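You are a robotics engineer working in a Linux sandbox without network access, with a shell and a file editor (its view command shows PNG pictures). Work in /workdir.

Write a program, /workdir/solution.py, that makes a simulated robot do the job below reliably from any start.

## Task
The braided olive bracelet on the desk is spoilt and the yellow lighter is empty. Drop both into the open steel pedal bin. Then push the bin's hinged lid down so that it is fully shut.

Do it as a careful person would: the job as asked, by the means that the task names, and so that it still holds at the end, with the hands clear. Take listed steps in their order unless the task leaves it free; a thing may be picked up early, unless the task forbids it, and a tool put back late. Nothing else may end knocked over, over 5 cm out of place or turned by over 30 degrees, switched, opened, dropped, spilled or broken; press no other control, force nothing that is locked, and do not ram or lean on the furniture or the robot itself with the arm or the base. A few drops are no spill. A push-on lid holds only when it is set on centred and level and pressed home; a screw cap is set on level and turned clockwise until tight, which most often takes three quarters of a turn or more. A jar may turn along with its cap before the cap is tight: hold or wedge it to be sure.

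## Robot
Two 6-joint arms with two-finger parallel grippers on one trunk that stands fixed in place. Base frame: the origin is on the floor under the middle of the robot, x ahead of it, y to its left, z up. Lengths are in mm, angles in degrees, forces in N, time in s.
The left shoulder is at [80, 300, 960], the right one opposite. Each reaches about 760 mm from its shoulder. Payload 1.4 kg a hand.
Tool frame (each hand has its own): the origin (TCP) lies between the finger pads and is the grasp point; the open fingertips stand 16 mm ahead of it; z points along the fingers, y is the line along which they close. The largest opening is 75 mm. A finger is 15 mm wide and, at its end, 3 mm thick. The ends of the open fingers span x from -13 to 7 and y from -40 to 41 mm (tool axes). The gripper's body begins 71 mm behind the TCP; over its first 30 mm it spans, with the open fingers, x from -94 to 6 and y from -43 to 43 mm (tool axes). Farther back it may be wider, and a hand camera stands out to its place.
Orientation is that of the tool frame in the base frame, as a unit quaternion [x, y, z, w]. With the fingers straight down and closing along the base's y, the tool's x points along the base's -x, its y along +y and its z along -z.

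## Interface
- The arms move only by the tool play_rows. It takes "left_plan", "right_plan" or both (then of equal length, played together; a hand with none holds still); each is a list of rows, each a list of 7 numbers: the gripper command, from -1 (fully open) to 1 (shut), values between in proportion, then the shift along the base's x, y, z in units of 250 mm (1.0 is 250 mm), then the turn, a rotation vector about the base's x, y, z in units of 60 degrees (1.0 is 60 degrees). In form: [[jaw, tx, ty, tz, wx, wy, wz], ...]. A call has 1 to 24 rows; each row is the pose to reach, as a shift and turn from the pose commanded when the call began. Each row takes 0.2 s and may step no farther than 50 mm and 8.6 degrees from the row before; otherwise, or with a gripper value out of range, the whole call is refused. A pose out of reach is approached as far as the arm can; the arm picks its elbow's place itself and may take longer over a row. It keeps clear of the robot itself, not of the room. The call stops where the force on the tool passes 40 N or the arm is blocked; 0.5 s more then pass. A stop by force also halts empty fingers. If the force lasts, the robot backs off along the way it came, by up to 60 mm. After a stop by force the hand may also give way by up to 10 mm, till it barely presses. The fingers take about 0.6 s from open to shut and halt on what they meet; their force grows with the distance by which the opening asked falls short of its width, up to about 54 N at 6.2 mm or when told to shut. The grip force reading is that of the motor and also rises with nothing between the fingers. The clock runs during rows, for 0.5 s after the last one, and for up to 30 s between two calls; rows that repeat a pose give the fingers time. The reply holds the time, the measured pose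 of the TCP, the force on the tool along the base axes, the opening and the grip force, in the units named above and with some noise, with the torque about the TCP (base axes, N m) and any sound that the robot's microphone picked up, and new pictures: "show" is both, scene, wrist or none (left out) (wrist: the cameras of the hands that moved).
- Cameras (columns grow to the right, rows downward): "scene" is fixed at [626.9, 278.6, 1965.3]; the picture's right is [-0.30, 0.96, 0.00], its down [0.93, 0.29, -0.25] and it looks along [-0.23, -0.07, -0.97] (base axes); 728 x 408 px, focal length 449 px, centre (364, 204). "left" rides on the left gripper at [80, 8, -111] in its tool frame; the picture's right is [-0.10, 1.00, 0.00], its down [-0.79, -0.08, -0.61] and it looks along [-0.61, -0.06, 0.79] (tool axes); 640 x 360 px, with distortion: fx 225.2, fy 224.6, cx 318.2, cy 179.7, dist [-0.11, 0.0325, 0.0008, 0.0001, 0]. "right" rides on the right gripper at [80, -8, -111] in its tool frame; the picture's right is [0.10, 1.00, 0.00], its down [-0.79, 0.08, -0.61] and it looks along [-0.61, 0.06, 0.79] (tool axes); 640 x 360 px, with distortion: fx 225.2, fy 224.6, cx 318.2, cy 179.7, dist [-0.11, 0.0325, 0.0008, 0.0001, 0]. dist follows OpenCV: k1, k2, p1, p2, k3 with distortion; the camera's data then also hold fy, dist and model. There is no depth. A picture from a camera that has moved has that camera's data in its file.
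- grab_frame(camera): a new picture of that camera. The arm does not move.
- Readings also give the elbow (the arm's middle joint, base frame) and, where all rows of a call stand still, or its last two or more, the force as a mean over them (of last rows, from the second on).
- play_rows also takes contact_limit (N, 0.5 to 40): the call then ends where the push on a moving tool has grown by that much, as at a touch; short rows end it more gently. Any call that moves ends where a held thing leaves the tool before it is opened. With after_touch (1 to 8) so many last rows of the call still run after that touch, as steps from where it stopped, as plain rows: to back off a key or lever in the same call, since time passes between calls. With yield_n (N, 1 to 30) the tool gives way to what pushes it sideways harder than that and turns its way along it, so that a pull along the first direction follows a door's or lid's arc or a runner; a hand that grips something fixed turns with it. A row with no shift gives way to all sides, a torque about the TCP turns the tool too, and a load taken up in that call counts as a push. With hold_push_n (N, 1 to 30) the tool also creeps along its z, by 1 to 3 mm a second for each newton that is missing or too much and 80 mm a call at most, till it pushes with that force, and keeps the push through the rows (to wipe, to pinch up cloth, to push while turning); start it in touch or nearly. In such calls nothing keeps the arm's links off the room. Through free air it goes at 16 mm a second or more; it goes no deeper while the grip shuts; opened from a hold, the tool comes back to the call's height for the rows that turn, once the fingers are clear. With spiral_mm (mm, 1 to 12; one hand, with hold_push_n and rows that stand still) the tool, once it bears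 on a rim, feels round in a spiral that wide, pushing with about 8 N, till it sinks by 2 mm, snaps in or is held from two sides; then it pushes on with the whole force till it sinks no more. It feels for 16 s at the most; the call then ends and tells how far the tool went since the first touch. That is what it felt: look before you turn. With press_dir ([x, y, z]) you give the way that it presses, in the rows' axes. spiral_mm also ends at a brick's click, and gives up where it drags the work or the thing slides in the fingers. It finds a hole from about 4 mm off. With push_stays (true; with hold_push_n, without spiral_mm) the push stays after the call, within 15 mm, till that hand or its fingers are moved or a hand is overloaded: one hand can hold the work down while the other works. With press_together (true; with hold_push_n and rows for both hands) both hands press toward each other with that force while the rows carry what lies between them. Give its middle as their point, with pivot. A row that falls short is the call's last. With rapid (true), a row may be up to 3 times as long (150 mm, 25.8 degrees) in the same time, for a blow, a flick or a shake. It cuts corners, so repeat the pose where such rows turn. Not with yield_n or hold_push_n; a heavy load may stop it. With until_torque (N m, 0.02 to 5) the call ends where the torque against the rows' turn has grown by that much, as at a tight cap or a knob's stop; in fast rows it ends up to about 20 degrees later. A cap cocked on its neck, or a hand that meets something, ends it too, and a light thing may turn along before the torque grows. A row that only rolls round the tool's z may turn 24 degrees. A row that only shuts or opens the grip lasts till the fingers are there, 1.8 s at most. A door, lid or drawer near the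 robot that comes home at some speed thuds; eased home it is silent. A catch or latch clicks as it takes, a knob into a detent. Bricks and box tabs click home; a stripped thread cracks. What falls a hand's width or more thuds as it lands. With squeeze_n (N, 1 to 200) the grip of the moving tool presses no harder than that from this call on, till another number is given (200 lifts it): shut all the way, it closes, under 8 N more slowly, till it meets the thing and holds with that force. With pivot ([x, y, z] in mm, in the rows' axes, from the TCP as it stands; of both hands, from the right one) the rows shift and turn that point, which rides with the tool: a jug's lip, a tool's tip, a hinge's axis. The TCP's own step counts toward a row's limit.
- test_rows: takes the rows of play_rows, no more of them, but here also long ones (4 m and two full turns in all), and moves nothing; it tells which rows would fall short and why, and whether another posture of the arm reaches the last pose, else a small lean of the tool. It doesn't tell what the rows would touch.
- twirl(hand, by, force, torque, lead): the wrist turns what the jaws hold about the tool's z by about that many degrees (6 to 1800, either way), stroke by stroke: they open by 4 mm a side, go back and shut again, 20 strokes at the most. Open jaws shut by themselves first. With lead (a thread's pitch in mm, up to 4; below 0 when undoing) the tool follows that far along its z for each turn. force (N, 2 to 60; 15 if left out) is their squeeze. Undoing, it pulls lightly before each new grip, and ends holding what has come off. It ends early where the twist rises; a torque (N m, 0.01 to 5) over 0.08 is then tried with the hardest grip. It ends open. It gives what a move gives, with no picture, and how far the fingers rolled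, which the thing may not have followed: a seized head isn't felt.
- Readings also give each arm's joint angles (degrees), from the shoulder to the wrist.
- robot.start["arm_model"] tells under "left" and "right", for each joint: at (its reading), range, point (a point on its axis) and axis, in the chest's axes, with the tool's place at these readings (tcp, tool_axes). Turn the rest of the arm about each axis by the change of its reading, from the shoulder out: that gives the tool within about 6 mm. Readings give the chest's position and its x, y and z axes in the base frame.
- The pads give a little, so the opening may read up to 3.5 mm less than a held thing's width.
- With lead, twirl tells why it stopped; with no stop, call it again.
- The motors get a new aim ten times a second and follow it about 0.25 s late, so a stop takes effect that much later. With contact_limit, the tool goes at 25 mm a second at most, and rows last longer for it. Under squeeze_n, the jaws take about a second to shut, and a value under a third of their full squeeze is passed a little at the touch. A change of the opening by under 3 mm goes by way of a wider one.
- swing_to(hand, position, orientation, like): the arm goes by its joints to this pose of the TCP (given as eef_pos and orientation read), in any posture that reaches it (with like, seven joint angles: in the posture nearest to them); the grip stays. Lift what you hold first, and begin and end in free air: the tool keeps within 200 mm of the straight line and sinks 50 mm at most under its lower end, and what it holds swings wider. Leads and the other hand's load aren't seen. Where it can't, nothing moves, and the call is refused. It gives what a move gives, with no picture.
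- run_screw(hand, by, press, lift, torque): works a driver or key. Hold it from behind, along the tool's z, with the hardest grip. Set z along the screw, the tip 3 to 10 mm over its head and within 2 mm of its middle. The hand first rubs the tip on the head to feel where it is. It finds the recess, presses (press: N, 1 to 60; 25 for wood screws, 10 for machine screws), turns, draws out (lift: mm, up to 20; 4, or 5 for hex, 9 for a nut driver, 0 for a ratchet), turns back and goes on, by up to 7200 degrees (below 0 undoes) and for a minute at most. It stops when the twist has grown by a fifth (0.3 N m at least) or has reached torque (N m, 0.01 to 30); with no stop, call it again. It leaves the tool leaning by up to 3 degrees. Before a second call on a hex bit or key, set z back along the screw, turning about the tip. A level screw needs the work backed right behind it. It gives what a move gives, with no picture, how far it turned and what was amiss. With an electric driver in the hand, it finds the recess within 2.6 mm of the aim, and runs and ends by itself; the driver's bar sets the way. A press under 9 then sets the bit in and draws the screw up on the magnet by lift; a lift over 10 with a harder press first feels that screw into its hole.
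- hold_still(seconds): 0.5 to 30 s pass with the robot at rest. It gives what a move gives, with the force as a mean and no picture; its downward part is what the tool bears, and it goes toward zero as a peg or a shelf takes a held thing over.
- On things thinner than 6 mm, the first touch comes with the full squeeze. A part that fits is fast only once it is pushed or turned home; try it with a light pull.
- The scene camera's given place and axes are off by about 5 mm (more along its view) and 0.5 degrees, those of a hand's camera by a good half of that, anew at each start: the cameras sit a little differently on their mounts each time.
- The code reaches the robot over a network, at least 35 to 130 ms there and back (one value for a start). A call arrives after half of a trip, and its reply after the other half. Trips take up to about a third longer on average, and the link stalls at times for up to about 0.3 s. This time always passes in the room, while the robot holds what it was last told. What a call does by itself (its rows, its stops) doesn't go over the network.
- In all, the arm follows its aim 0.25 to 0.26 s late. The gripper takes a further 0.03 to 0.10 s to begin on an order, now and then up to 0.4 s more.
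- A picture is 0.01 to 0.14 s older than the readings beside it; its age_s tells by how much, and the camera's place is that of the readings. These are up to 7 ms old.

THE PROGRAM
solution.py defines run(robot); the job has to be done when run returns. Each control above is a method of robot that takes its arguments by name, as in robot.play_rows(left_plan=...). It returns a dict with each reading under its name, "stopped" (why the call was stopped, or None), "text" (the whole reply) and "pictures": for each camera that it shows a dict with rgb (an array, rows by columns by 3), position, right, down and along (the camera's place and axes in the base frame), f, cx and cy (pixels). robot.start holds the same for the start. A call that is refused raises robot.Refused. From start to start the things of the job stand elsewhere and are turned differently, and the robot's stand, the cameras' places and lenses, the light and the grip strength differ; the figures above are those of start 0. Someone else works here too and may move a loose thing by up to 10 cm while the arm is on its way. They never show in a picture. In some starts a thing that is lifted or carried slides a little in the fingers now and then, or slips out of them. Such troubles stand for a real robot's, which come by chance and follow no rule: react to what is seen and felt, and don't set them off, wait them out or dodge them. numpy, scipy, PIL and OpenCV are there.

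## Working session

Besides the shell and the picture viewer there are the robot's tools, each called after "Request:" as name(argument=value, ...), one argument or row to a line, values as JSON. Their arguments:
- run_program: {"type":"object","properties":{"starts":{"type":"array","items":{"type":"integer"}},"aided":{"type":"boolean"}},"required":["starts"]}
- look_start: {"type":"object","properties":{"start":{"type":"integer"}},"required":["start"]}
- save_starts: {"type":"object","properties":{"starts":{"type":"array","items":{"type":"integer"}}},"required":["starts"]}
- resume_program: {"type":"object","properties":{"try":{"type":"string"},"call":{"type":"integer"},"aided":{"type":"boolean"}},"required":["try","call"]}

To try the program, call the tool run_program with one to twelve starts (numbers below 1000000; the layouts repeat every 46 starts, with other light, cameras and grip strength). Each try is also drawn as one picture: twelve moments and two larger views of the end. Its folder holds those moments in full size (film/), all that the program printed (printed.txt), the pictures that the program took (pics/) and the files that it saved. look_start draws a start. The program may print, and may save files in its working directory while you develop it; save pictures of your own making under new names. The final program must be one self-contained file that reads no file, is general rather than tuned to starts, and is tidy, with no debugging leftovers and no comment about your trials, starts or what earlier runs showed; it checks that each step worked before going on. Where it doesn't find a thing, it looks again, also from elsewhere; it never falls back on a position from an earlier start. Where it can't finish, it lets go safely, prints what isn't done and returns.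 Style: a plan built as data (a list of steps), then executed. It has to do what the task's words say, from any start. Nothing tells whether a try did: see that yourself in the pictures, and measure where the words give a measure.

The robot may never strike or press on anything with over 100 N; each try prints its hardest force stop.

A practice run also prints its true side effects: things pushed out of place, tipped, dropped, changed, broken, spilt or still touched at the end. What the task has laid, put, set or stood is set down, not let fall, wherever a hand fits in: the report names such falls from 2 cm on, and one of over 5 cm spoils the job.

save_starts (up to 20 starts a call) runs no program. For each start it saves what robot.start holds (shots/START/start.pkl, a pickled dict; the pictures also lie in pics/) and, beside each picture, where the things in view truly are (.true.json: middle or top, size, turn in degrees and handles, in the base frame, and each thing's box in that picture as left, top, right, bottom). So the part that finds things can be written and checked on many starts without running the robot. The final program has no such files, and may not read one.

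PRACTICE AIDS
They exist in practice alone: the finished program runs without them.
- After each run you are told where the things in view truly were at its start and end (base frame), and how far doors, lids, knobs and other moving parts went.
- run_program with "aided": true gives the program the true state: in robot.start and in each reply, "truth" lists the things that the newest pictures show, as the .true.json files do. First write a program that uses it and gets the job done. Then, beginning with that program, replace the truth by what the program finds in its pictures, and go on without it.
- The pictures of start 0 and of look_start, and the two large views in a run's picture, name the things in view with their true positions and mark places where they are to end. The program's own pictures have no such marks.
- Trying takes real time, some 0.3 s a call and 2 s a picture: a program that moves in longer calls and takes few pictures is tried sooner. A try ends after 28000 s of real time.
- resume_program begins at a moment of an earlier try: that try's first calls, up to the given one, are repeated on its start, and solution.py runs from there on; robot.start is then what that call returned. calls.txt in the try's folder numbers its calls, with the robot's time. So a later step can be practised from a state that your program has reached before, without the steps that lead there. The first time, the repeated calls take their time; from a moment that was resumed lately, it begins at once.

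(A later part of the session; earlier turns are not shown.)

View /workdir/runs/009_start2/film.png

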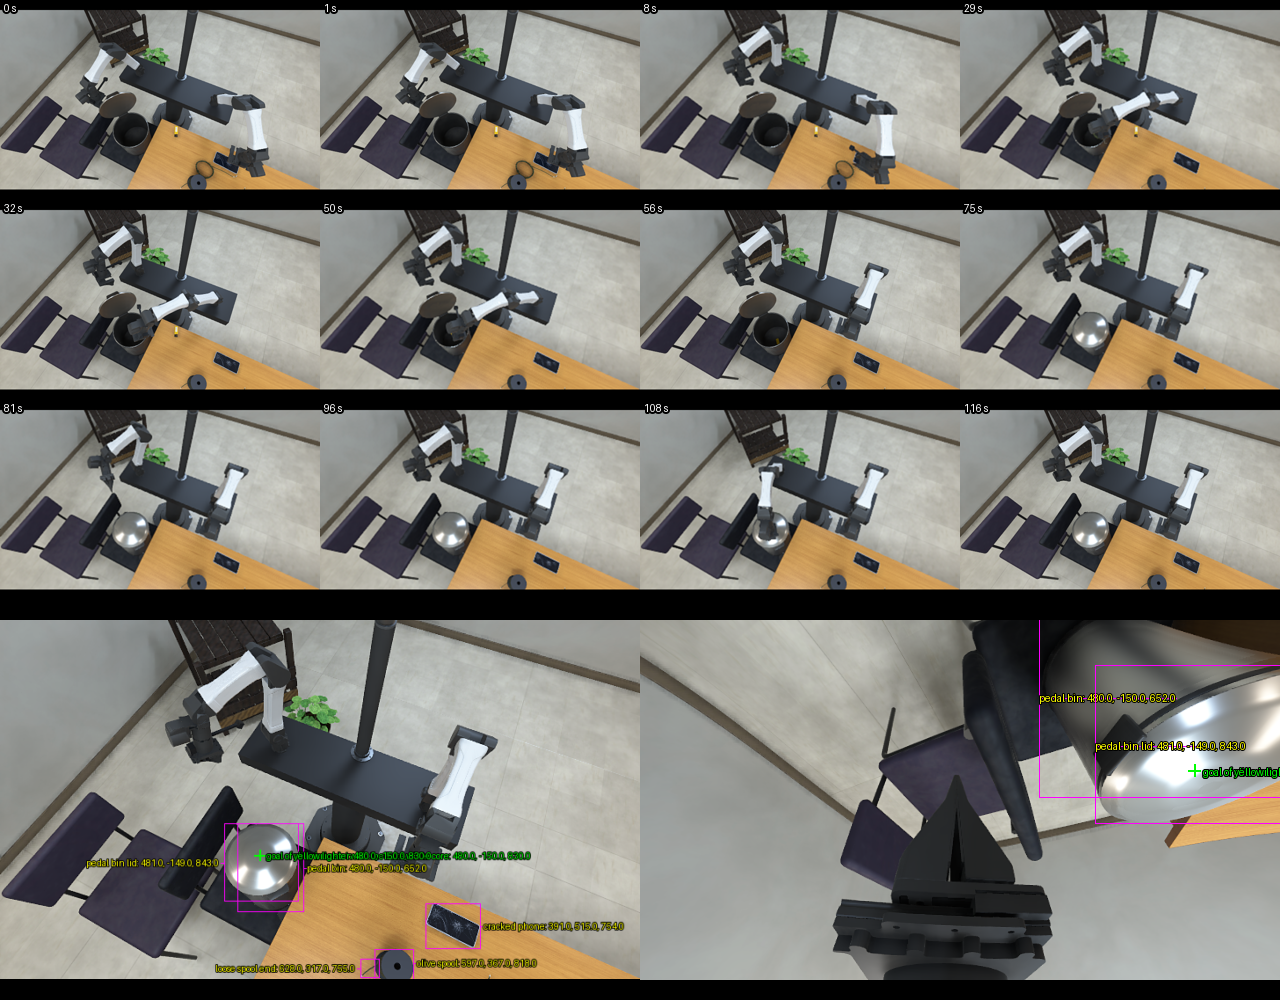

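```bash
cd /workdir/dev; wc -l parts/*; cat parts/10_head.py parts/20_arm.py
```

```text
   88 parts/10_head.py
   91 parts/20_arm.py
  248 parts/30_vision.py
  226 parts/40_plan.py
  466 parts/50_job.py
   37 parts/90_debug.py
 1156 total
"""Drop the olive bracelet and the yellow lighter into the pedal bin, then shut its lid.

Lengths are in mm, angles in degrees, places in the robot's base frame.
"""
from dataclasses import dataclass
from typing import Callable

import cv2
import numpy as np
from scipy import fft
from scipy.spatial.transform import Rotation

# Sizes of the furniture and of the things on it.
DESK_Z = 750.0
RIM_Z = 825.0
BIN_R = 125.0
HINGE_Z = 829.0
LID_OPEN = 94.0
LID_THICK = 27.0
SPOOL_R, SPOOL_H = 45.0, 136.0
RING_AXES = np.array([55.0, 45.0])

# Sizes of the robot.
HANDS = ("left", "right")
FULL_GAP = 75.0
EMPTY_GAP = 2.0
TIP = 16.0
CAMERA = np.array([80.0, 0.0, -111.0])
CHEST_MIDDLE, CHEST_HALF = np.array([42.0, 0.0, 870.0]), np.array([118.0, 420.0, 24.0])

UP = np.array([0.0, 0.0, 1.0])


class Trouble(Exception):
    """A step cannot go on as it was planned."""


# ---------------------------------------------------------------- geometry

def norm(v):
    return np.linalg.norm(v, axis=-1)


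def dot(a, b):
    return (a * b).sum(-1)


def unit(v):
    return v / np.maximum(norm(v), 1e-9)[..., None]


def heading(azimuth):
    a = np.radians(azimuth)
    return np.stack([np.cos(a), np.sin(a), np.zeros_like(a)], -1)


def bearing(v):
    return np.degrees(np.arctan2(v[..., 1], v[..., 0]))


def wrap(angle, period=360.0):
    return (angle + period / 2) % period - period / 2


def at_height(xy, z):
    return np.array([xy[0], xy[1], z], float)


def grid(*axes):
    """All combinations of the given values, as one flat array for each axis."""
    return [a.ravel().astype(float) for a in np.meshgrid(*axes, indexing="ij")]


def tool_frame(azimuth, lean, cant=0.0):
    """Fingers down, leant towards the azimuth and canted sideways; the camera is behind."""
    angles = np.stack(np.broadcast_arrays(azimuth, cant, 180.0 - np.asarray(lean)), -1)
    return Rotation.from_euler("ZXY", angles, degrees=True).as_matrix()


def turn_between(frame_a, frame_b):
    return Rotation.from_matrix(frame_b @ np.swapaxes(frame_a, -1, -2)).as_rotvec(degrees=True)


def box_distance(outside):
    """Signed distance to a box or cylinder from the distances beyond its faces."""
    return norm(np.maximum(outside, 0)) + np.minimum(outside.max(-1), 0)


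# ---------------------------------------------------------------- the arm

def hand_balls(gap):
    """Balls (x, y, z, radius) in the tool frame that enclose the hand; fingertips first."""
    balls = []
    for x, y, z, radius in ((-3, 2, 9, 7), (-6, 5, -8, 11), (-12, 10, -28, 16), (-18, 14, -55, 22)):
        balls += [(x, side * (gap / 2 + y), z, radius) for side in (-1, 1)]
    balls += [(x, y, -88, 22) for x in (-78, -44, -10) for y in (-28, 0, 28)]
    balls += [(-44, 0, -125, 36), (-44, 0, -166, 42)]
    balls += [(20, 0, -128, 14), (50, 0, -128, 14), (90, 0, -122, 24)]
    return np.array(balls, float)


class Arm:
    """Kinematics of one arm. Its joints here: swing, shoulder, elbow, pitch, yaw, roll."""

    def __init__(self, start, hand):
        model = start["arm_model"][hand]
        chest = np.array(start["chest position"])
        point, axis = np.array(model["point"]) + chest, np.array(model["axis"])
        wrist = point[5] + axis[5] * dot(point[4] - point[5], axis[5])
        forearm = point[4] - point[3]
        self.base = at_height(point[0], point[1, 2])
        self.shoulder_offset = norm(point[1] - self.base)
        self.upper, self.fore = norm(point[3] - point[1]), norm(forearm)
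        self.wrist_length = norm(wrist - point[4])
        self.tcp = np.array(model["tool_axes"]) @ (np.array(model["tcp"]) + chest - wrist)
        bend = model["at"][1] + model["at"][3] - np.degrees(np.arctan2(norm(forearm[:2]), forearm[2]))
        ranges = np.array(model["range"])[[0, 1, 3, 4, 5, 6]]
        ranges += np.array([0, 0, -bend, bend, -90, 0])[:, None]
        self.low, self.high = ranges[:, 0] + 4, ranges[:, 1] - 4
        self.low[0], self.high[0] = -135, 135
        self.low[2] = 16  # the elbow stays bent
        self.low[4], self.high[4] = -70, 70

    def forward(self, joints):
        """TCP, tool frame and (shoulder, elbow, pitch joint, wrist, yaw axis) for joint angles."""
        swing, shoulder, elbow, pitch, yaw, roll = np.radians(np.moveaxis(joints, -1, 0))[..., None]
        out = np.concatenate([np.cos(swing), np.sin(swing), 0 * swing], -1)
        side = np.cross(UP, out)

        def link(angle):
            return np.sin(angle) * out + np.cos(angle) * UP

        along = link(shoulder + elbow + pitch)
        inward = np.cross(side, along)
        z = np.cos(yaw) * along + np.sin(yaw) * side
        x = np.cos(roll) * inward + np.sin(roll) * np.cross(z, inward)
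        frame = np.stack([x, np.cross(z, x), z], -1)
        at_shoulder = self.base + self.shoulder_offset * out
        at_elbow = at_shoulder + self.upper * link(shoulder)
        at_pitch = at_elbow + self.fore * link(shoulder + elbow)
        at_wrist = at_pitch + self.wrist_length * along
        return at_wrist + frame @ self.tcp, frame, (at_shoulder, at_elbow, at_pitch, at_wrist, -inward)

    def inverse(self, place, frame):
        """Joint angles for tool poses; the elbow comes out straight where they are too far."""
        wrist = place - frame @ self.tcp - self.base
        swing = bearing(wrist)
        out = heading(swing)
        side = np.cross(UP, out)
        x, z = frame[..., 0], frame[..., 2]
        along = unit(z - dot(z, side)[..., None] * side)
        inward = np.cross(side, along)
        span = wrist - self.wrist_length * along - self.shoulder_offset * out
        cosine = (dot(span, span) - self.upper ** 2 - self.fore ** 2) / (2 * self.upper * self.fore)
        elbow = np.arccos(np.clip(cosine, -1, 1))
        shoulder = np.arctan2(dot(span, out), span[..., 2]) - np.arctan2(
            self.fore * np.sin(elbow), self.upper + self.fore * np.cos(elbow))
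        pitch = np.arctan2(dot(along, out), along[..., 2]) - shoulder - elbow
        yaw = np.arcsin(np.clip(dot(z, side), -1, 1))
        roll = np.arctan2(dot(x, np.cross(z, inward)), dot(x, inward))
        joints = np.degrees(np.stack([np.radians(swing), shoulder, elbow, pitch, yaw, roll], -1))
        joints[..., 3] = wrap(joints[..., 3])
        return joints

    def slack(self, joints):
        """Degrees left to the nearest joint limit; below zero the pose is out of reach."""
        return np.minimum(joints - self.low, self.high - joints).min(-1)

    def body(self, joints, balls):
        """Centres and radii of balls round the hand (given in its frame) and the links."""
        place, frame, (shoulder, elbow, pitch, wrist, outward) = self.forward(joints)
        hand = place[..., None, :] + balls[:, :3] @ np.swapaxes(frame, -1, -2)
        links = [(wrist + 62 * outward, 42), ((wrist + pitch) / 2 + 40 * outward, 40), (pitch, 48), (elbow, 62)]
        links += [(elbow + part * (pitch - elbow), 44) for part in (0.2, 0.4, 0.6, 0.8)]
        links += [(shoulder + part * (elbow - shoulder), 42) for part in (0.35, 0.55, 0.75)]
        centres = np.concatenate([hand, np.stack([c for c, _ in links], -2)], -2)
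        return centres, np.concatenate([balls[:, 3], [r for _, r in links]])
```

```bash
cd /workdir/dev; cat parts/30_vision.py
```

```text
# ---------------------------------------------------------------- seeing

class View:
    """A picture as layers of colour measures, with what the robot hides of it left out."""

    def __init__(self, picture, hiders):
        self.picture = picture
        red, green, blue = np.moveaxis(picture["rgb"].astype(np.float32), -1, 0)
        total = red + green + blue + 30
        self.layers = np.dstack([total / 3, (2 * green - red - blue) / total,
                                 (red - blue) / total, (red - green) / total])
        self.free = np.ones(red.shape, np.float32)
        for points in hiders:
            pixels = self.project(points)
            pixels = pixels[np.abs(pixels).max(-1) < 5000]
            if len(pixels) > 2:
                cv2.fillConvexPoly(self.free, cv2.convexHull(pixels.round().astype(np.int32)), 0)

    def project(self, points):
        cam = self.picture
        rays = points - cam["position"]
        depth = rays @ cam["along"]
        ahead = depth > 0.2 * norm(rays)
        depth = np.where(ahead, depth, 1e9)
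        x, y = rays @ cam["right"] / depth, rays @ cam["down"] / depth
        k1, k2, p1, p2, k3 = cam.get("dist", np.zeros(5))
        r2 = x * x + y * y
        gain = 1 + r2 * (k1 + r2 * (k2 + r2 * k3))
        u = cam["cx"] + cam["f"] * (x * gain + 2 * p1 * x * y + p2 * (r2 + 2 * x * x))
        v = cam["cy"] + cam.get("fy", cam["f"]) * (y * gain + p1 * (r2 + 2 * y * y) + 2 * p2 * x * y)
        return np.where(ahead[..., None], np.stack([u, v], -1).clip(-9e3, 9e3), -9e3).astype(np.float32)

    def sample(self, points):
        """The layers at a table of points in space, and how far each is in view (0 to 1)."""
        pixels = self.project(points)
        return (cv2.remap(self.layers, pixels, None, cv2.INTER_LINEAR, borderMode=cv2.BORDER_REPLICATE),
                cv2.remap(self.free, pixels, None, cv2.INTER_LINEAR))

    def shows(self, points, radius):
        """Whether most of a level disc round each point is in view, and not from too flat an angle."""
        disc = radius * heading(np.arange(0, 360, 30.0))
        steep = unit(self.picture["position"] - points)[:, 2] > 0.6
        return steep & (self.sample(points[:, None] + disc)[1].mean(1) > 0.8)

    def clutter(self, points, radius):
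        """The share of a disc round each point on the desk that is not bare desk."""
        disc = radius * np.vstack([heading(np.arange(0, 360, 45.0)), 0.5 * heading(np.arange(20, 360, 90.0))])
        layers, free = self.sample(points[:, None] + disc)
        if not (free > 0.9).any():
            return np.zeros(len(points))
        light, yellow, warm, _ = np.moveaxis(layers - np.median(layers[free > 0.9], axis=0), -1, 0)
        other = (light < -0.55 * layers[..., 0]) | (yellow > 0.07) | (warm < -0.8 * layers[..., 2])
        return (other * free + 0.1 * (1 - free)).mean(1)


class Patch:
    """Mean colour measures of one part of a pattern, for every place of the pattern."""

    def __init__(self, spectrum, size, count, mask):
        kernel = fft.rfft2(mask.astype(np.float32) / np.float32(mask.sum()), size)
        sums = fft.irfft2(spectrum * kernel.conj(), size)[:, :count, :count]
        self.seen = sums[-1]
        light, self.yellow, self.warm, self.red = sums[:-1] / np.maximum(self.seen, 0.02)
        self.light = np.maximum(light, 1)


def ramp(value, low, high):
    return np.clip((value - low) / (high - low), 0, 1)


@dataclass(frozen=True)
class Pattern:
    """How a thing looks from above: its parts in a level plane and how to rate their colours."""
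    z: float
    radius: float
    period: float
    parts: Callable
    rate: Callable
    enough: float


@dataclass
class Sighting:
    place: np.ndarray
    yaw: float
    score: float


def lighter_parts(u, v):
    outside = np.maximum(np.abs(u) - 40, np.abs(v) - 12)
    around = (outside > 4) & (outside < 15)
    label = (np.abs(v) < 7.5) & (u > -12) & (u < 32)
    return ((outside < 0) & (u > -25) & ~label, label, (outside < 0) & (u < -26),
            around & (v > 0), around & (v < 0))


def rate_lighter(body, label, head, side_a, side_b):
    desk_light = np.maximum(side_a.light, side_b.light)
    yellower = body.yellow - np.maximum(side_a.yellow, side_b.yellow)
    less_red = np.maximum(side_a.red, side_b.red) - (body.red + label.red) / 2
    darker = 1 - head.light / np.minimum(body.light, desk_light)
    return (np.maximum(yellower, 0) / 0.1 * (0.3 + ramp(darker, 0, 0.8)) * ramp(darker, 0.1, 0.3)
            * ramp(less_red, -0.02, 0.01) * ramp(body.red, -0.08, -0.03) * ramp(body.warm, 0.06, 0.12)
            * ramp(np.minimum(body.light, label.light) / desk_light, 0.5, 0.75)
            * ramp(np.maximum(side_a.warm, side_b.warm), 0.02, 0.06)
            * ramp(body.seen, 0.25, 0.45) * ramp(head.seen, 0.05, 0.15)
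            * ramp(np.minimum(side_a.seen, side_b.seen), 0.1, 0.2))


def bracelet_parts(u, v):
    scale = np.hypot(u / RING_AXES[0], v / RING_AXES[1]) + 1e-6
    outside = np.hypot(u, v) * (1 - 1 / scale)
    band = np.abs(outside) < 5
    quarters = [band & (a * u >= 0) & (b * v >= 0) for a in (-1, 1) for b in (-1, 1)]
    return ((outside < -14) & (scale > 0.2), (outside > 14) & (outside < 26), *quarters)


def rate_bracelet(inside, outside, *quarters):
    seen = np.array([q.seen for q in quarters])
    dark = np.array([1 - q.light / np.minimum(inside.light, 1.15 * outside.light) for q in quarters])
    mean = (dark * seen).sum(0) / np.maximum(seen.sum(0), 0.1)
    weakest = np.where(seen > 0.25, dark, 1).min(0)
    olive = sum(q.yellow * q.seen for q in quarters) / np.maximum(seen.sum(0), 0.1)
    return (np.maximum(mean + weakest, 0) * ramp(weakest, 0.05, 0.25) * ramp(olive - inside.yellow, -0.04, -0.01)
            * ramp(inside.warm, 0.03, 0.08) * ramp(outside.warm, 0.02, 0.06)
            * ramp(seen.mean(0), 0.35, 0.55) * ramp(inside.seen, 0.2, 0.35))


def spool_parts(u, v):
    r = np.hypot(u, v)
    return r < 7, (r > 13) & (r < 28), (r > 33) & (r < SPOOL_R - 2), (r > SPOOL_R + 2) & (r < SPOOL_R + 12)


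def rate_spool(hole, middle, edge, around):
    return (np.sqrt(ramp(around.warm - edge.warm, 0.06, 0.45)) * ramp(1 - hole.light / middle.light, 0.15, 0.8)
            * ramp(-np.maximum(middle.warm, edge.warm), -0.08, -0.02) * ramp(around.red, 0.0, 0.02)
            * ramp(np.minimum(middle.light / edge.light, edge.light / middle.light), 0.7, 0.9)
            * ramp(hole.seen, 0.4, 0.7) * ramp(edge.seen, 0.35, 0.55))


def bin_parts(u, v):
    r, sector = np.hypot(u, v), np.floor(np.arctan2(v, u) / np.pi * 3 + 3) % 6
    rim, liner = np.abs(r - (BIN_R - 4)) < 3.5, (r > BIN_R - 24) & (r < BIN_R - 11)
    return (r < BIN_R - 20, *[part & (sector == k) for k in range(6) for part in (rim, liner)])


def rate_bin(inside, *sectors):
    rims, liners = sectors[::2], sectors[1::2]
    seen = np.array([np.minimum(rim.seen, liner.seen) for rim, liner in zip(rims, liners)])
    bright = np.array([1 - liner.light / rim.light for rim, liner in zip(rims, liners)])
    mean = (bright * seen).sum(0) / np.maximum(seen.sum(0), 0.1)
    weakest = np.where(seen > 0.3, bright, 1).min(0)
    return np.maximum(mean + weakest, 0) * ramp(seen.mean(0), 0.25, 0.45) * ramp(-inside.light, -130, -90)


LIGHTER = Pattern(DESK_Z + 7, 62, 360, lighter_parts, rate_lighter, 0.25)
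BRACELET = Pattern(DESK_Z + 12, 88, 180, bracelet_parts, rate_bracelet, 0.45)
SPOOL = Pattern(DESK_Z + SPOOL_H, 60, 0, spool_parts, rate_spool, 0.25)
OPEN_BIN = Pattern(RIM_Z, 128, 0, bin_parts, rate_bin, 0.4)


def best_match(view, pattern, centre, half, cell, yaws):
    """The best place and yaw of the pattern within half of the centre, on a grid of cells."""
    border, reach = int(np.ceil(pattern.radius / cell)), int(half / cell)
    steps = np.arange(-reach - border, reach + border + 1) * cell
    x, y = np.meshgrid(centre[0] + steps, centre[1] + steps, indexing="ij")
    points = np.dstack([x, y, np.full_like(x, pattern.z)])
    layers, free = view.sample(points)
    size = [fft.next_fast_len(len(steps), real=True)] * 2
    spectrum = fft.rfft2(np.stack([*np.moveaxis(layers, -1, 0) * free, free]), size)
    span = np.arange(-border, border + 1) * cell
    dx, dy = np.meshgrid(span, span, indexing="ij")
    best = Sighting(at_height(centre, pattern.z), 0.0, 0.0)
    for yaw in yaws:
        c, s, _ = heading(yaw)
        masks = pattern.parts(c * dx + s * dy, c * dy - s * dx)
        score = pattern.rate(*[Patch(spectrum, size, 2 * reach + 1, mask) for mask in masks])
        row, column = np.unravel_index(score.argmax(), score.shape)
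        if score[row, column] > best.score:
            best = Sighting(points[row + border, column + border], float(yaw), float(score[row, column]))
    return best


def search(view, pattern, centre, half):
    """Coarse, then fine match of a pattern; None where the picture doesn't show it."""
    turns = pattern.period > 0
    rough = best_match(view, pattern, centre, half, 4.0, np.arange(0, pattern.period, 20.0) if turns else [0.0])
    fine = best_match(view, pattern, rough.place, 7, 1.0, rough.yaw + np.arange(-15, 16, 3.0) if turns else [0.0])
    return fine if fine.score >= pattern.enough else None


def lid_frame(centre, hinge_azimuth, opening):
    """The hinge's middle, the way from it across the lid, and the lid's outward normal."""
    back = heading(hinge_azimuth)
    a = np.radians(opening)
    return (at_height(centre, HINGE_Z) + BIN_R * back,
            np.sin(a) * UP - np.cos(a) * back, np.cos(a) * UP + np.sin(a) * back)


def lid_outline(view, centre, hinge_azimuth):
    """Evenly spaced pixels round the open lid's silhouette, with their normals."""
    hinge, across, outward = lid_frame(centre, hinge_azimuth, LID_OPEN)
    a = np.radians(np.arange(0, 360, 5.0))[:, None]
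    circle = np.cos(a) * across + np.sin(a) * np.cross(across, outward)
    shell = np.vstack([hinge + BIN_R * across + height * outward + radius * circle
                       for height, radius in ((0, BIN_R), (10, BIN_R), (21, 80), (LID_THICK, 20))])
    hull = cv2.convexHull(view.project(shell))[:, 0]
    hull = np.vstack([hull, hull[:1]])
    run = np.concatenate([[0], np.cumsum(norm(np.diff(hull, axis=0)))])
    marks = np.linspace(0, run[-1], 100, endpoint=False)
    pixels = np.stack([np.interp(marks, run, hull[:, k]) for k in (0, 1)], -1)
    return pixels, unit(np.roll(pixels, 1, 0) - np.roll(pixels, -1, 0))[:, ::-1] * [1, -1]


def rate_hinges(view, centre, hinge_azimuths):
    """For each hinge azimuth, how much of an edge the picture has round the open lid."""
    pixels, normals = np.float32([lid_outline(view, centre, a) for a in hinge_azimuths]).swapaxes(0, 1)
    light = cv2.GaussianBlur(np.log(view.layers[..., 0]), (0, 0), 0.8)
    slope = np.dstack([cv2.Sobel(light, -1, 1, 0), cv2.Sobel(light, -1, 0, 1)]) / 8
    edge = 0
    for shift in (-1.5, 0, 1.5):
        g = cv2.remap(slope, pixels + shift * normals, None, cv2.INTER_LINEAR)
        edge = np.maximum(edge, dot(unit(g), normals) ** 8 * dot(g, g) / (dot(g, g) + 0.05 ** 2))
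    free = cv2.remap(view.free, np.ascontiguousarray(pixels), None, cv2.INTER_LINEAR)
    bend = norm(np.roll(normals, 1, 1) - np.roll(normals, -1, 1))
    weight = 0.5 + 0.5 * bend / bend.mean(1, keepdims=True)
    length = norm(np.roll(pixels, 1, 1) - pixels).sum(1)
    return ((edge * free + 0.4 * (1 - free)) * weight).mean(1) * (length / length.max()) ** 0.75


def box_corners(low, high):
    return np.stack(grid(*zip(low, high)), -1)


def hidden_by_hand(place, frame, gap):
    """Convex point sets that cover the fingers and the gripper's body for the hand's camera."""
    parts = [box_corners((-94, -47, -105), (9, 47, -68))]
    for side in (-1, 1):
        finger = np.vstack([box_corners((-13, -3, 15), (7, 6, 19)), box_corners((-45, -3, -72), (12, 34, -52))])
        parts.append((finger + [0, gap / 2, 0]) * [1, side, 1])
    return [place + part @ frame.T for part in parts]


def hidden_by_balls(centres, radii):
    directions = unit(np.stack(grid((-1, 0, 1), (-1, 0, 1), (-1, 0, 1)), -1))
    return [centre + (radius + 8) * directions for centre, radius in zip(centres, radii)]
```

```bash
cd /workdir/dev; cat parts/40_plan.py
```

```text
# ---------------------------------------------------------------- keeping clear

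FINGER_BALLS = 6
LEAST_ROOM, GOOD_ROOM = 18.0, 60.0


class World:
    """What the arms have to keep clear of, as far as it has been seen."""

    def __init__(self):
        self.bin = None
        self.hinge_azimuth = None
        self.opening = LID_OPEN
        self.spool = None

    def travel_floor(self):
        """The height over which a hand may travel: above the spool while its place is unknown."""
        return RIM_Z if self.spool is not None else DESK_Z + SPOOL_H

    def lid_distance(self, points, opening):
        hinge, across, outward = lid_frame(self.bin, self.hinge_azimuth, opening)
        offset = points - (hinge + BIN_R * across)
        height = offset @ outward
        radial = norm(offset - height[..., None] * outward)
        top = LID_THICK - 15 * ramp(radial, 0, BIN_R) ** 2
        return box_distance(np.stack([radial - BIN_R - 2, np.maximum(-height, height - top)], -1))

    def distance(self, points, other_arm):
        """Distance from points to the robot's chest and other arm, the bin's body and the spool."""
        nearest = box_distance(np.abs(points - CHEST_MIDDLE) - CHEST_HALF)
        for centre, radius, top in ((self.bin, BIN_R, RIM_Z), (self.spool, SPOOL_R, DESK_Z + SPOOL_H)):
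            if centre is not None:
                beyond = np.stack([norm(points[..., :2] - centre[:2]) - radius, points[..., 2] - top], -1)
                nearest = np.minimum(nearest, box_distance(beyond))
        low, high = points.reshape(-1, 3).min(0), points.reshape(-1, 3).max(0)
        for centre, radius in zip(*other_arm):
            if norm(centre - np.clip(centre, low, high)) < radius + 2 * GOOD_ROOM:
                nearest = np.minimum(nearest, norm(points - centre) - radius)
        return nearest


def crowding(room):
    """A cost that grows as the free room round the arm shrinks."""
    return (np.maximum(GOOD_ROOM - room, 0) / 15) ** 2


def strain(arm, joints):
    """A cost that grows near the joints' limits."""
    return (np.maximum(15 - arm.slack(joints), 0) / 12) ** 2


def through(corners, per_leg):
    """Evenly spaced points along the legs between corners (on the last axis but one)."""
    part = np.arange(per_leg)[:, None] / per_leg
    legs = corners[..., :-1, None, :] * (1 - part) + corners[..., 1:, None, :] * part
    legs = legs.reshape(*corners.shape[:-2], -1, corners.shape[-1])
    return np.concatenate([legs, corners[..., -1:, :]], -2)


def plan_path(arm, start, goal, room_at):
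    """A short path of joint angles with room to spare, by way of two corners; None if none is found."""
    room_ends = room_at(np.array([start, goal]))

    def rate(paths):
        place, _, (_, _, _, wrist, _) = arm.forward(paths)
        steps = norm(np.diff(place, axis=-2)) + 1.5 * norm(np.diff(paths, axis=-2))
        run = np.concatenate([0 * steps[..., :1], steps.cumsum(-1)], -1)
        room = room_at(paths)
        needed = np.minimum(LEAST_ROOM, np.minimum(room_ends[0] - 3 + 0.08 * run,
                                                   room_ends[1] - 3 + 0.08 * (run[..., -1:] - run)))
        folded = 130 - dot(wrist - arm.base, heading(paths[..., 0]))
        fault = np.maximum(np.maximum(needed - room, folded).max(-1), 0)
        tight = crowding(room)
        cost = run[..., -1] + (steps * (tight[..., 1:] + tight[..., :-1]) / 4).sum(-1)
        return cost + 300 * fault, fault

    def path_via(corners, per_leg):
        ends = np.broadcast_to(start, corners[..., :1, :].shape), np.broadcast_to(goal, corners[..., :1, :].shape)
        return through(np.concatenate([ends[0], corners, ends[1]], -2), per_leg)

    straight = start + (goal - start) * np.array([[1 / 3], [2 / 3]])
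    if room_at(path_via(straight, 20)).min() >= min(GOOD_ROOM - 15, room_ends.min() - 1):
        if rate(path_via(straight, 20))[1] == 0:
            return path_via(straight, 60)
    random = np.random.default_rng(0)
    for width in (15.0, 30.0, 50.0):
        middle, spread, best = straight, width, straight
        for _ in range(12):
            corners = np.clip(middle + spread * random.normal(size=(160, 2, 6)), arm.low, arm.high)
            corners[0] = best
            elite = corners[np.argsort(rate(path_via(corners, 10))[0])[:16]]
            middle, spread, best = elite.mean(0), 0.3 * spread + 0.7 * elite.std(0) + 0.3, elite[0]
        if rate(path_via(best, 40))[1] < 3:
            return path_via(best, 60)
    return None


# ---------------------------------------------------------------- moving

class Body:
    """The robot: its latest readings, its views and its moves."""

    def __init__(self, robot, world):
        self.robot, self.world = robot, world
        self.reading = robot.start
        self.arms = {hand: Arm(robot.start, hand) for hand in HANDS}
        self.opening = dict.fromkeys(HANDS, FULL_GAP)
        self.load = dict.fromkeys(HANDS)

    def pose(self, hand):
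        return (np.array(self.reading[f"{hand}_eef_pos"]),
                Rotation.from_quat(self.reading[f"{hand}_orientation"]).as_matrix())

    def joints(self, hand):
        return self.arms[hand].inverse(*self.pose(hand))

    def gap(self, hand):
        return self.reading[f"{hand}_finger_gap"]

    def balls(self, hand):
        return self.arms[hand].body(self.joints(hand), hand_balls(self.gap(hand)))

    def view(self, camera, picture=None):
        """A new (or the given) picture of the scene camera or of a hand's camera."""
        picture = picture or self.robot.grab_frame(camera=camera)["pictures"][camera]
        if camera in HANDS:
            return View(picture, hidden_by_hand(*self.pose(camera), self.gap(camera)))
        hiders = [part for hand in HANDS for part in hidden_by_balls(*self.balls(hand))]
        return View(picture, hiders + [CHEST_MIDDLE + box_corners(-CHEST_HALF, CHEST_HALF)])

    def room(self, hand, joints, floor, gap=None, opening=None, touching=False):
        """Free room round the arm and its load; the fingers may be touching the floor or the lid."""
        arm = self.arms[hand]
        balls = hand_balls(self.gap(hand) if gap is None else gap)
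        if self.load[hand] is not None:
            balls = np.vstack([balls, self.load[hand]])
        centres, radii = arm.body(joints, balls)
        surfaces = centres[..., 2] - floor
        if self.world.bin is not None:
            opening = self.world.opening if opening is None else opening
            surfaces = np.minimum(surfaces, self.world.lid_distance(centres, opening))
        if touching:
            surfaces[..., :FINGER_BALLS] = np.inf
        other = self.balls(HANDS[1 - HANDS.index(hand)])
        room = np.minimum(surfaces, self.world.distance(centres, other)) - radii
        on_hand = centres[..., :len(balls), :]
        for upper_arm in np.moveaxis(centres[..., -3:, :], -2, 0):
            own = norm(on_hand - upper_arm[..., None, :]) - balls[:, 3] - radii[-1]
            room[..., :len(balls)] = np.minimum(room[..., :len(balls)], own + 20)
        return room.min(-1)

    def play(self, hand, rows, **options):
        jaw = 1 - 2 * self.opening[hand] / FULL_GAP
        plan = [[float(v) for v in (jaw, *shift / 250, *turn / 60)] for shift, turn in rows]
        self.reading = self.robot.play_rows(**{f"{hand}_plan": plan}, **options)
        return self.reading["stopped"]

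    def follow(self, hand, places, frames, step=35.0, **options):
        """Move through closely spaced poses; tells why the robot stopped, if it did."""
        pace = np.maximum(norm(np.diff(places, axis=0)) / step, norm(turn_between(frames[:-1], frames[1:])) / 6)
        run = np.concatenate([[0], pace.cumsum()])
        marks = np.linspace(0, run[-1], int(np.ceil(run[-1])) + 1)[1:]
        left = list(np.searchsorted(run, marks - 1e-6)) or [len(places) - 1]
        while left:
            place, frame = self.pose(hand)
            rows, last = [], np.zeros((2, 3))
            while left and len(rows) < 20 and norm(last[1]) < 120:
                aim = np.array([places[left[0]] - place, turn_between(frame, frames[left[0]])])
                part = min(1.0, 1 / max(norm(aim[0] - last[0]) / 48, norm(aim[1] - last[1]) / 8.4, 1e-6))
                last = last + part * (aim - last)
                rows.append(last)
                if part == 1:
                    left.pop(0)
            stopped = self.play(hand, rows, **options)
            if stopped or (self.load[hand] is not None and self.gap(hand) < EMPTY_GAP):
                return stopped or "the load is gone"
        return None

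    def move(self, hand, place, frame=None, step=25.0, **options):
        """Move the tool in a straight line."""
        from_place, from_frame = self.pose(hand)
        turn = turn_between(from_frame, from_frame if frame is None else frame)
        part = np.linspace(0, 1, 200)[:, None]
        frames = Rotation.from_rotvec(part * turn, degrees=True).as_matrix() @ from_frame
        return self.follow(hand, from_place + part * (place - from_place), frames, step, **options)

    def settle(self, hand, place, frame, within):
        """Move to a pose near by and make up for the joints' lag until the tool is there."""
        for _ in range(4):
            at_place, at_frame = self.pose(hand)
            if norm(place - at_place) < within and norm(turn_between(at_frame, frame)) < max(3, within / 2):
                return None
            stopped = self.move(hand, place, frame)
            if stopped:
                return stopped
        return None

    def travel(self, hand, goal, step=35.0):
        """Go to the given joint angles round everything in the way."""
        arm, floor = self.arms[hand], self.world.travel_floor()
        path = plan_path(arm, self.joints(hand), goal, lambda joints: self.room(hand, joints, floor))
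        if path is None:
            raise Trouble(f"the {hand} arm has no free way")
        places, frames, _ = arm.forward(path)
        return self.follow(hand, places, frames, step) or self.settle(hand, places[-1], frames[-1], 12)

    def set_fingers(self, hand, gap, **options):
        self.opening[hand] = gap
        self.play(hand, np.zeros((2, 2, 3)), **options)

    def cheapest(self, hand, stages, cost, room_of):
        """Of candidates, each a row of poses (stages), the index of the best that is in reach and free."""
        arm = self.arms[hand]
        joints = np.array([arm.inverse(places, frames) for places, frames in stages])
        smooth = np.abs(np.diff(joints, axis=0)).max((0, 2), initial=0) < 60
        usable = np.flatnonzero((arm.slack(joints).min(0) > 0) & smooth)
        if not len(usable):
            return None, np.inf
        joints = joints[:, usable]
        room = np.min([room_of(stage, at) for stage, at in enumerate(joints)], axis=0)
        total = cost[usable] + strain(arm, joints).max(0) + crowding(room)
        total[room < LEAST_ROOM / 2] = np.inf
        best = total.argmin()
        return (usable[best], total[best]) if np.isfinite(total[best]) else (None, np.inf)
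```

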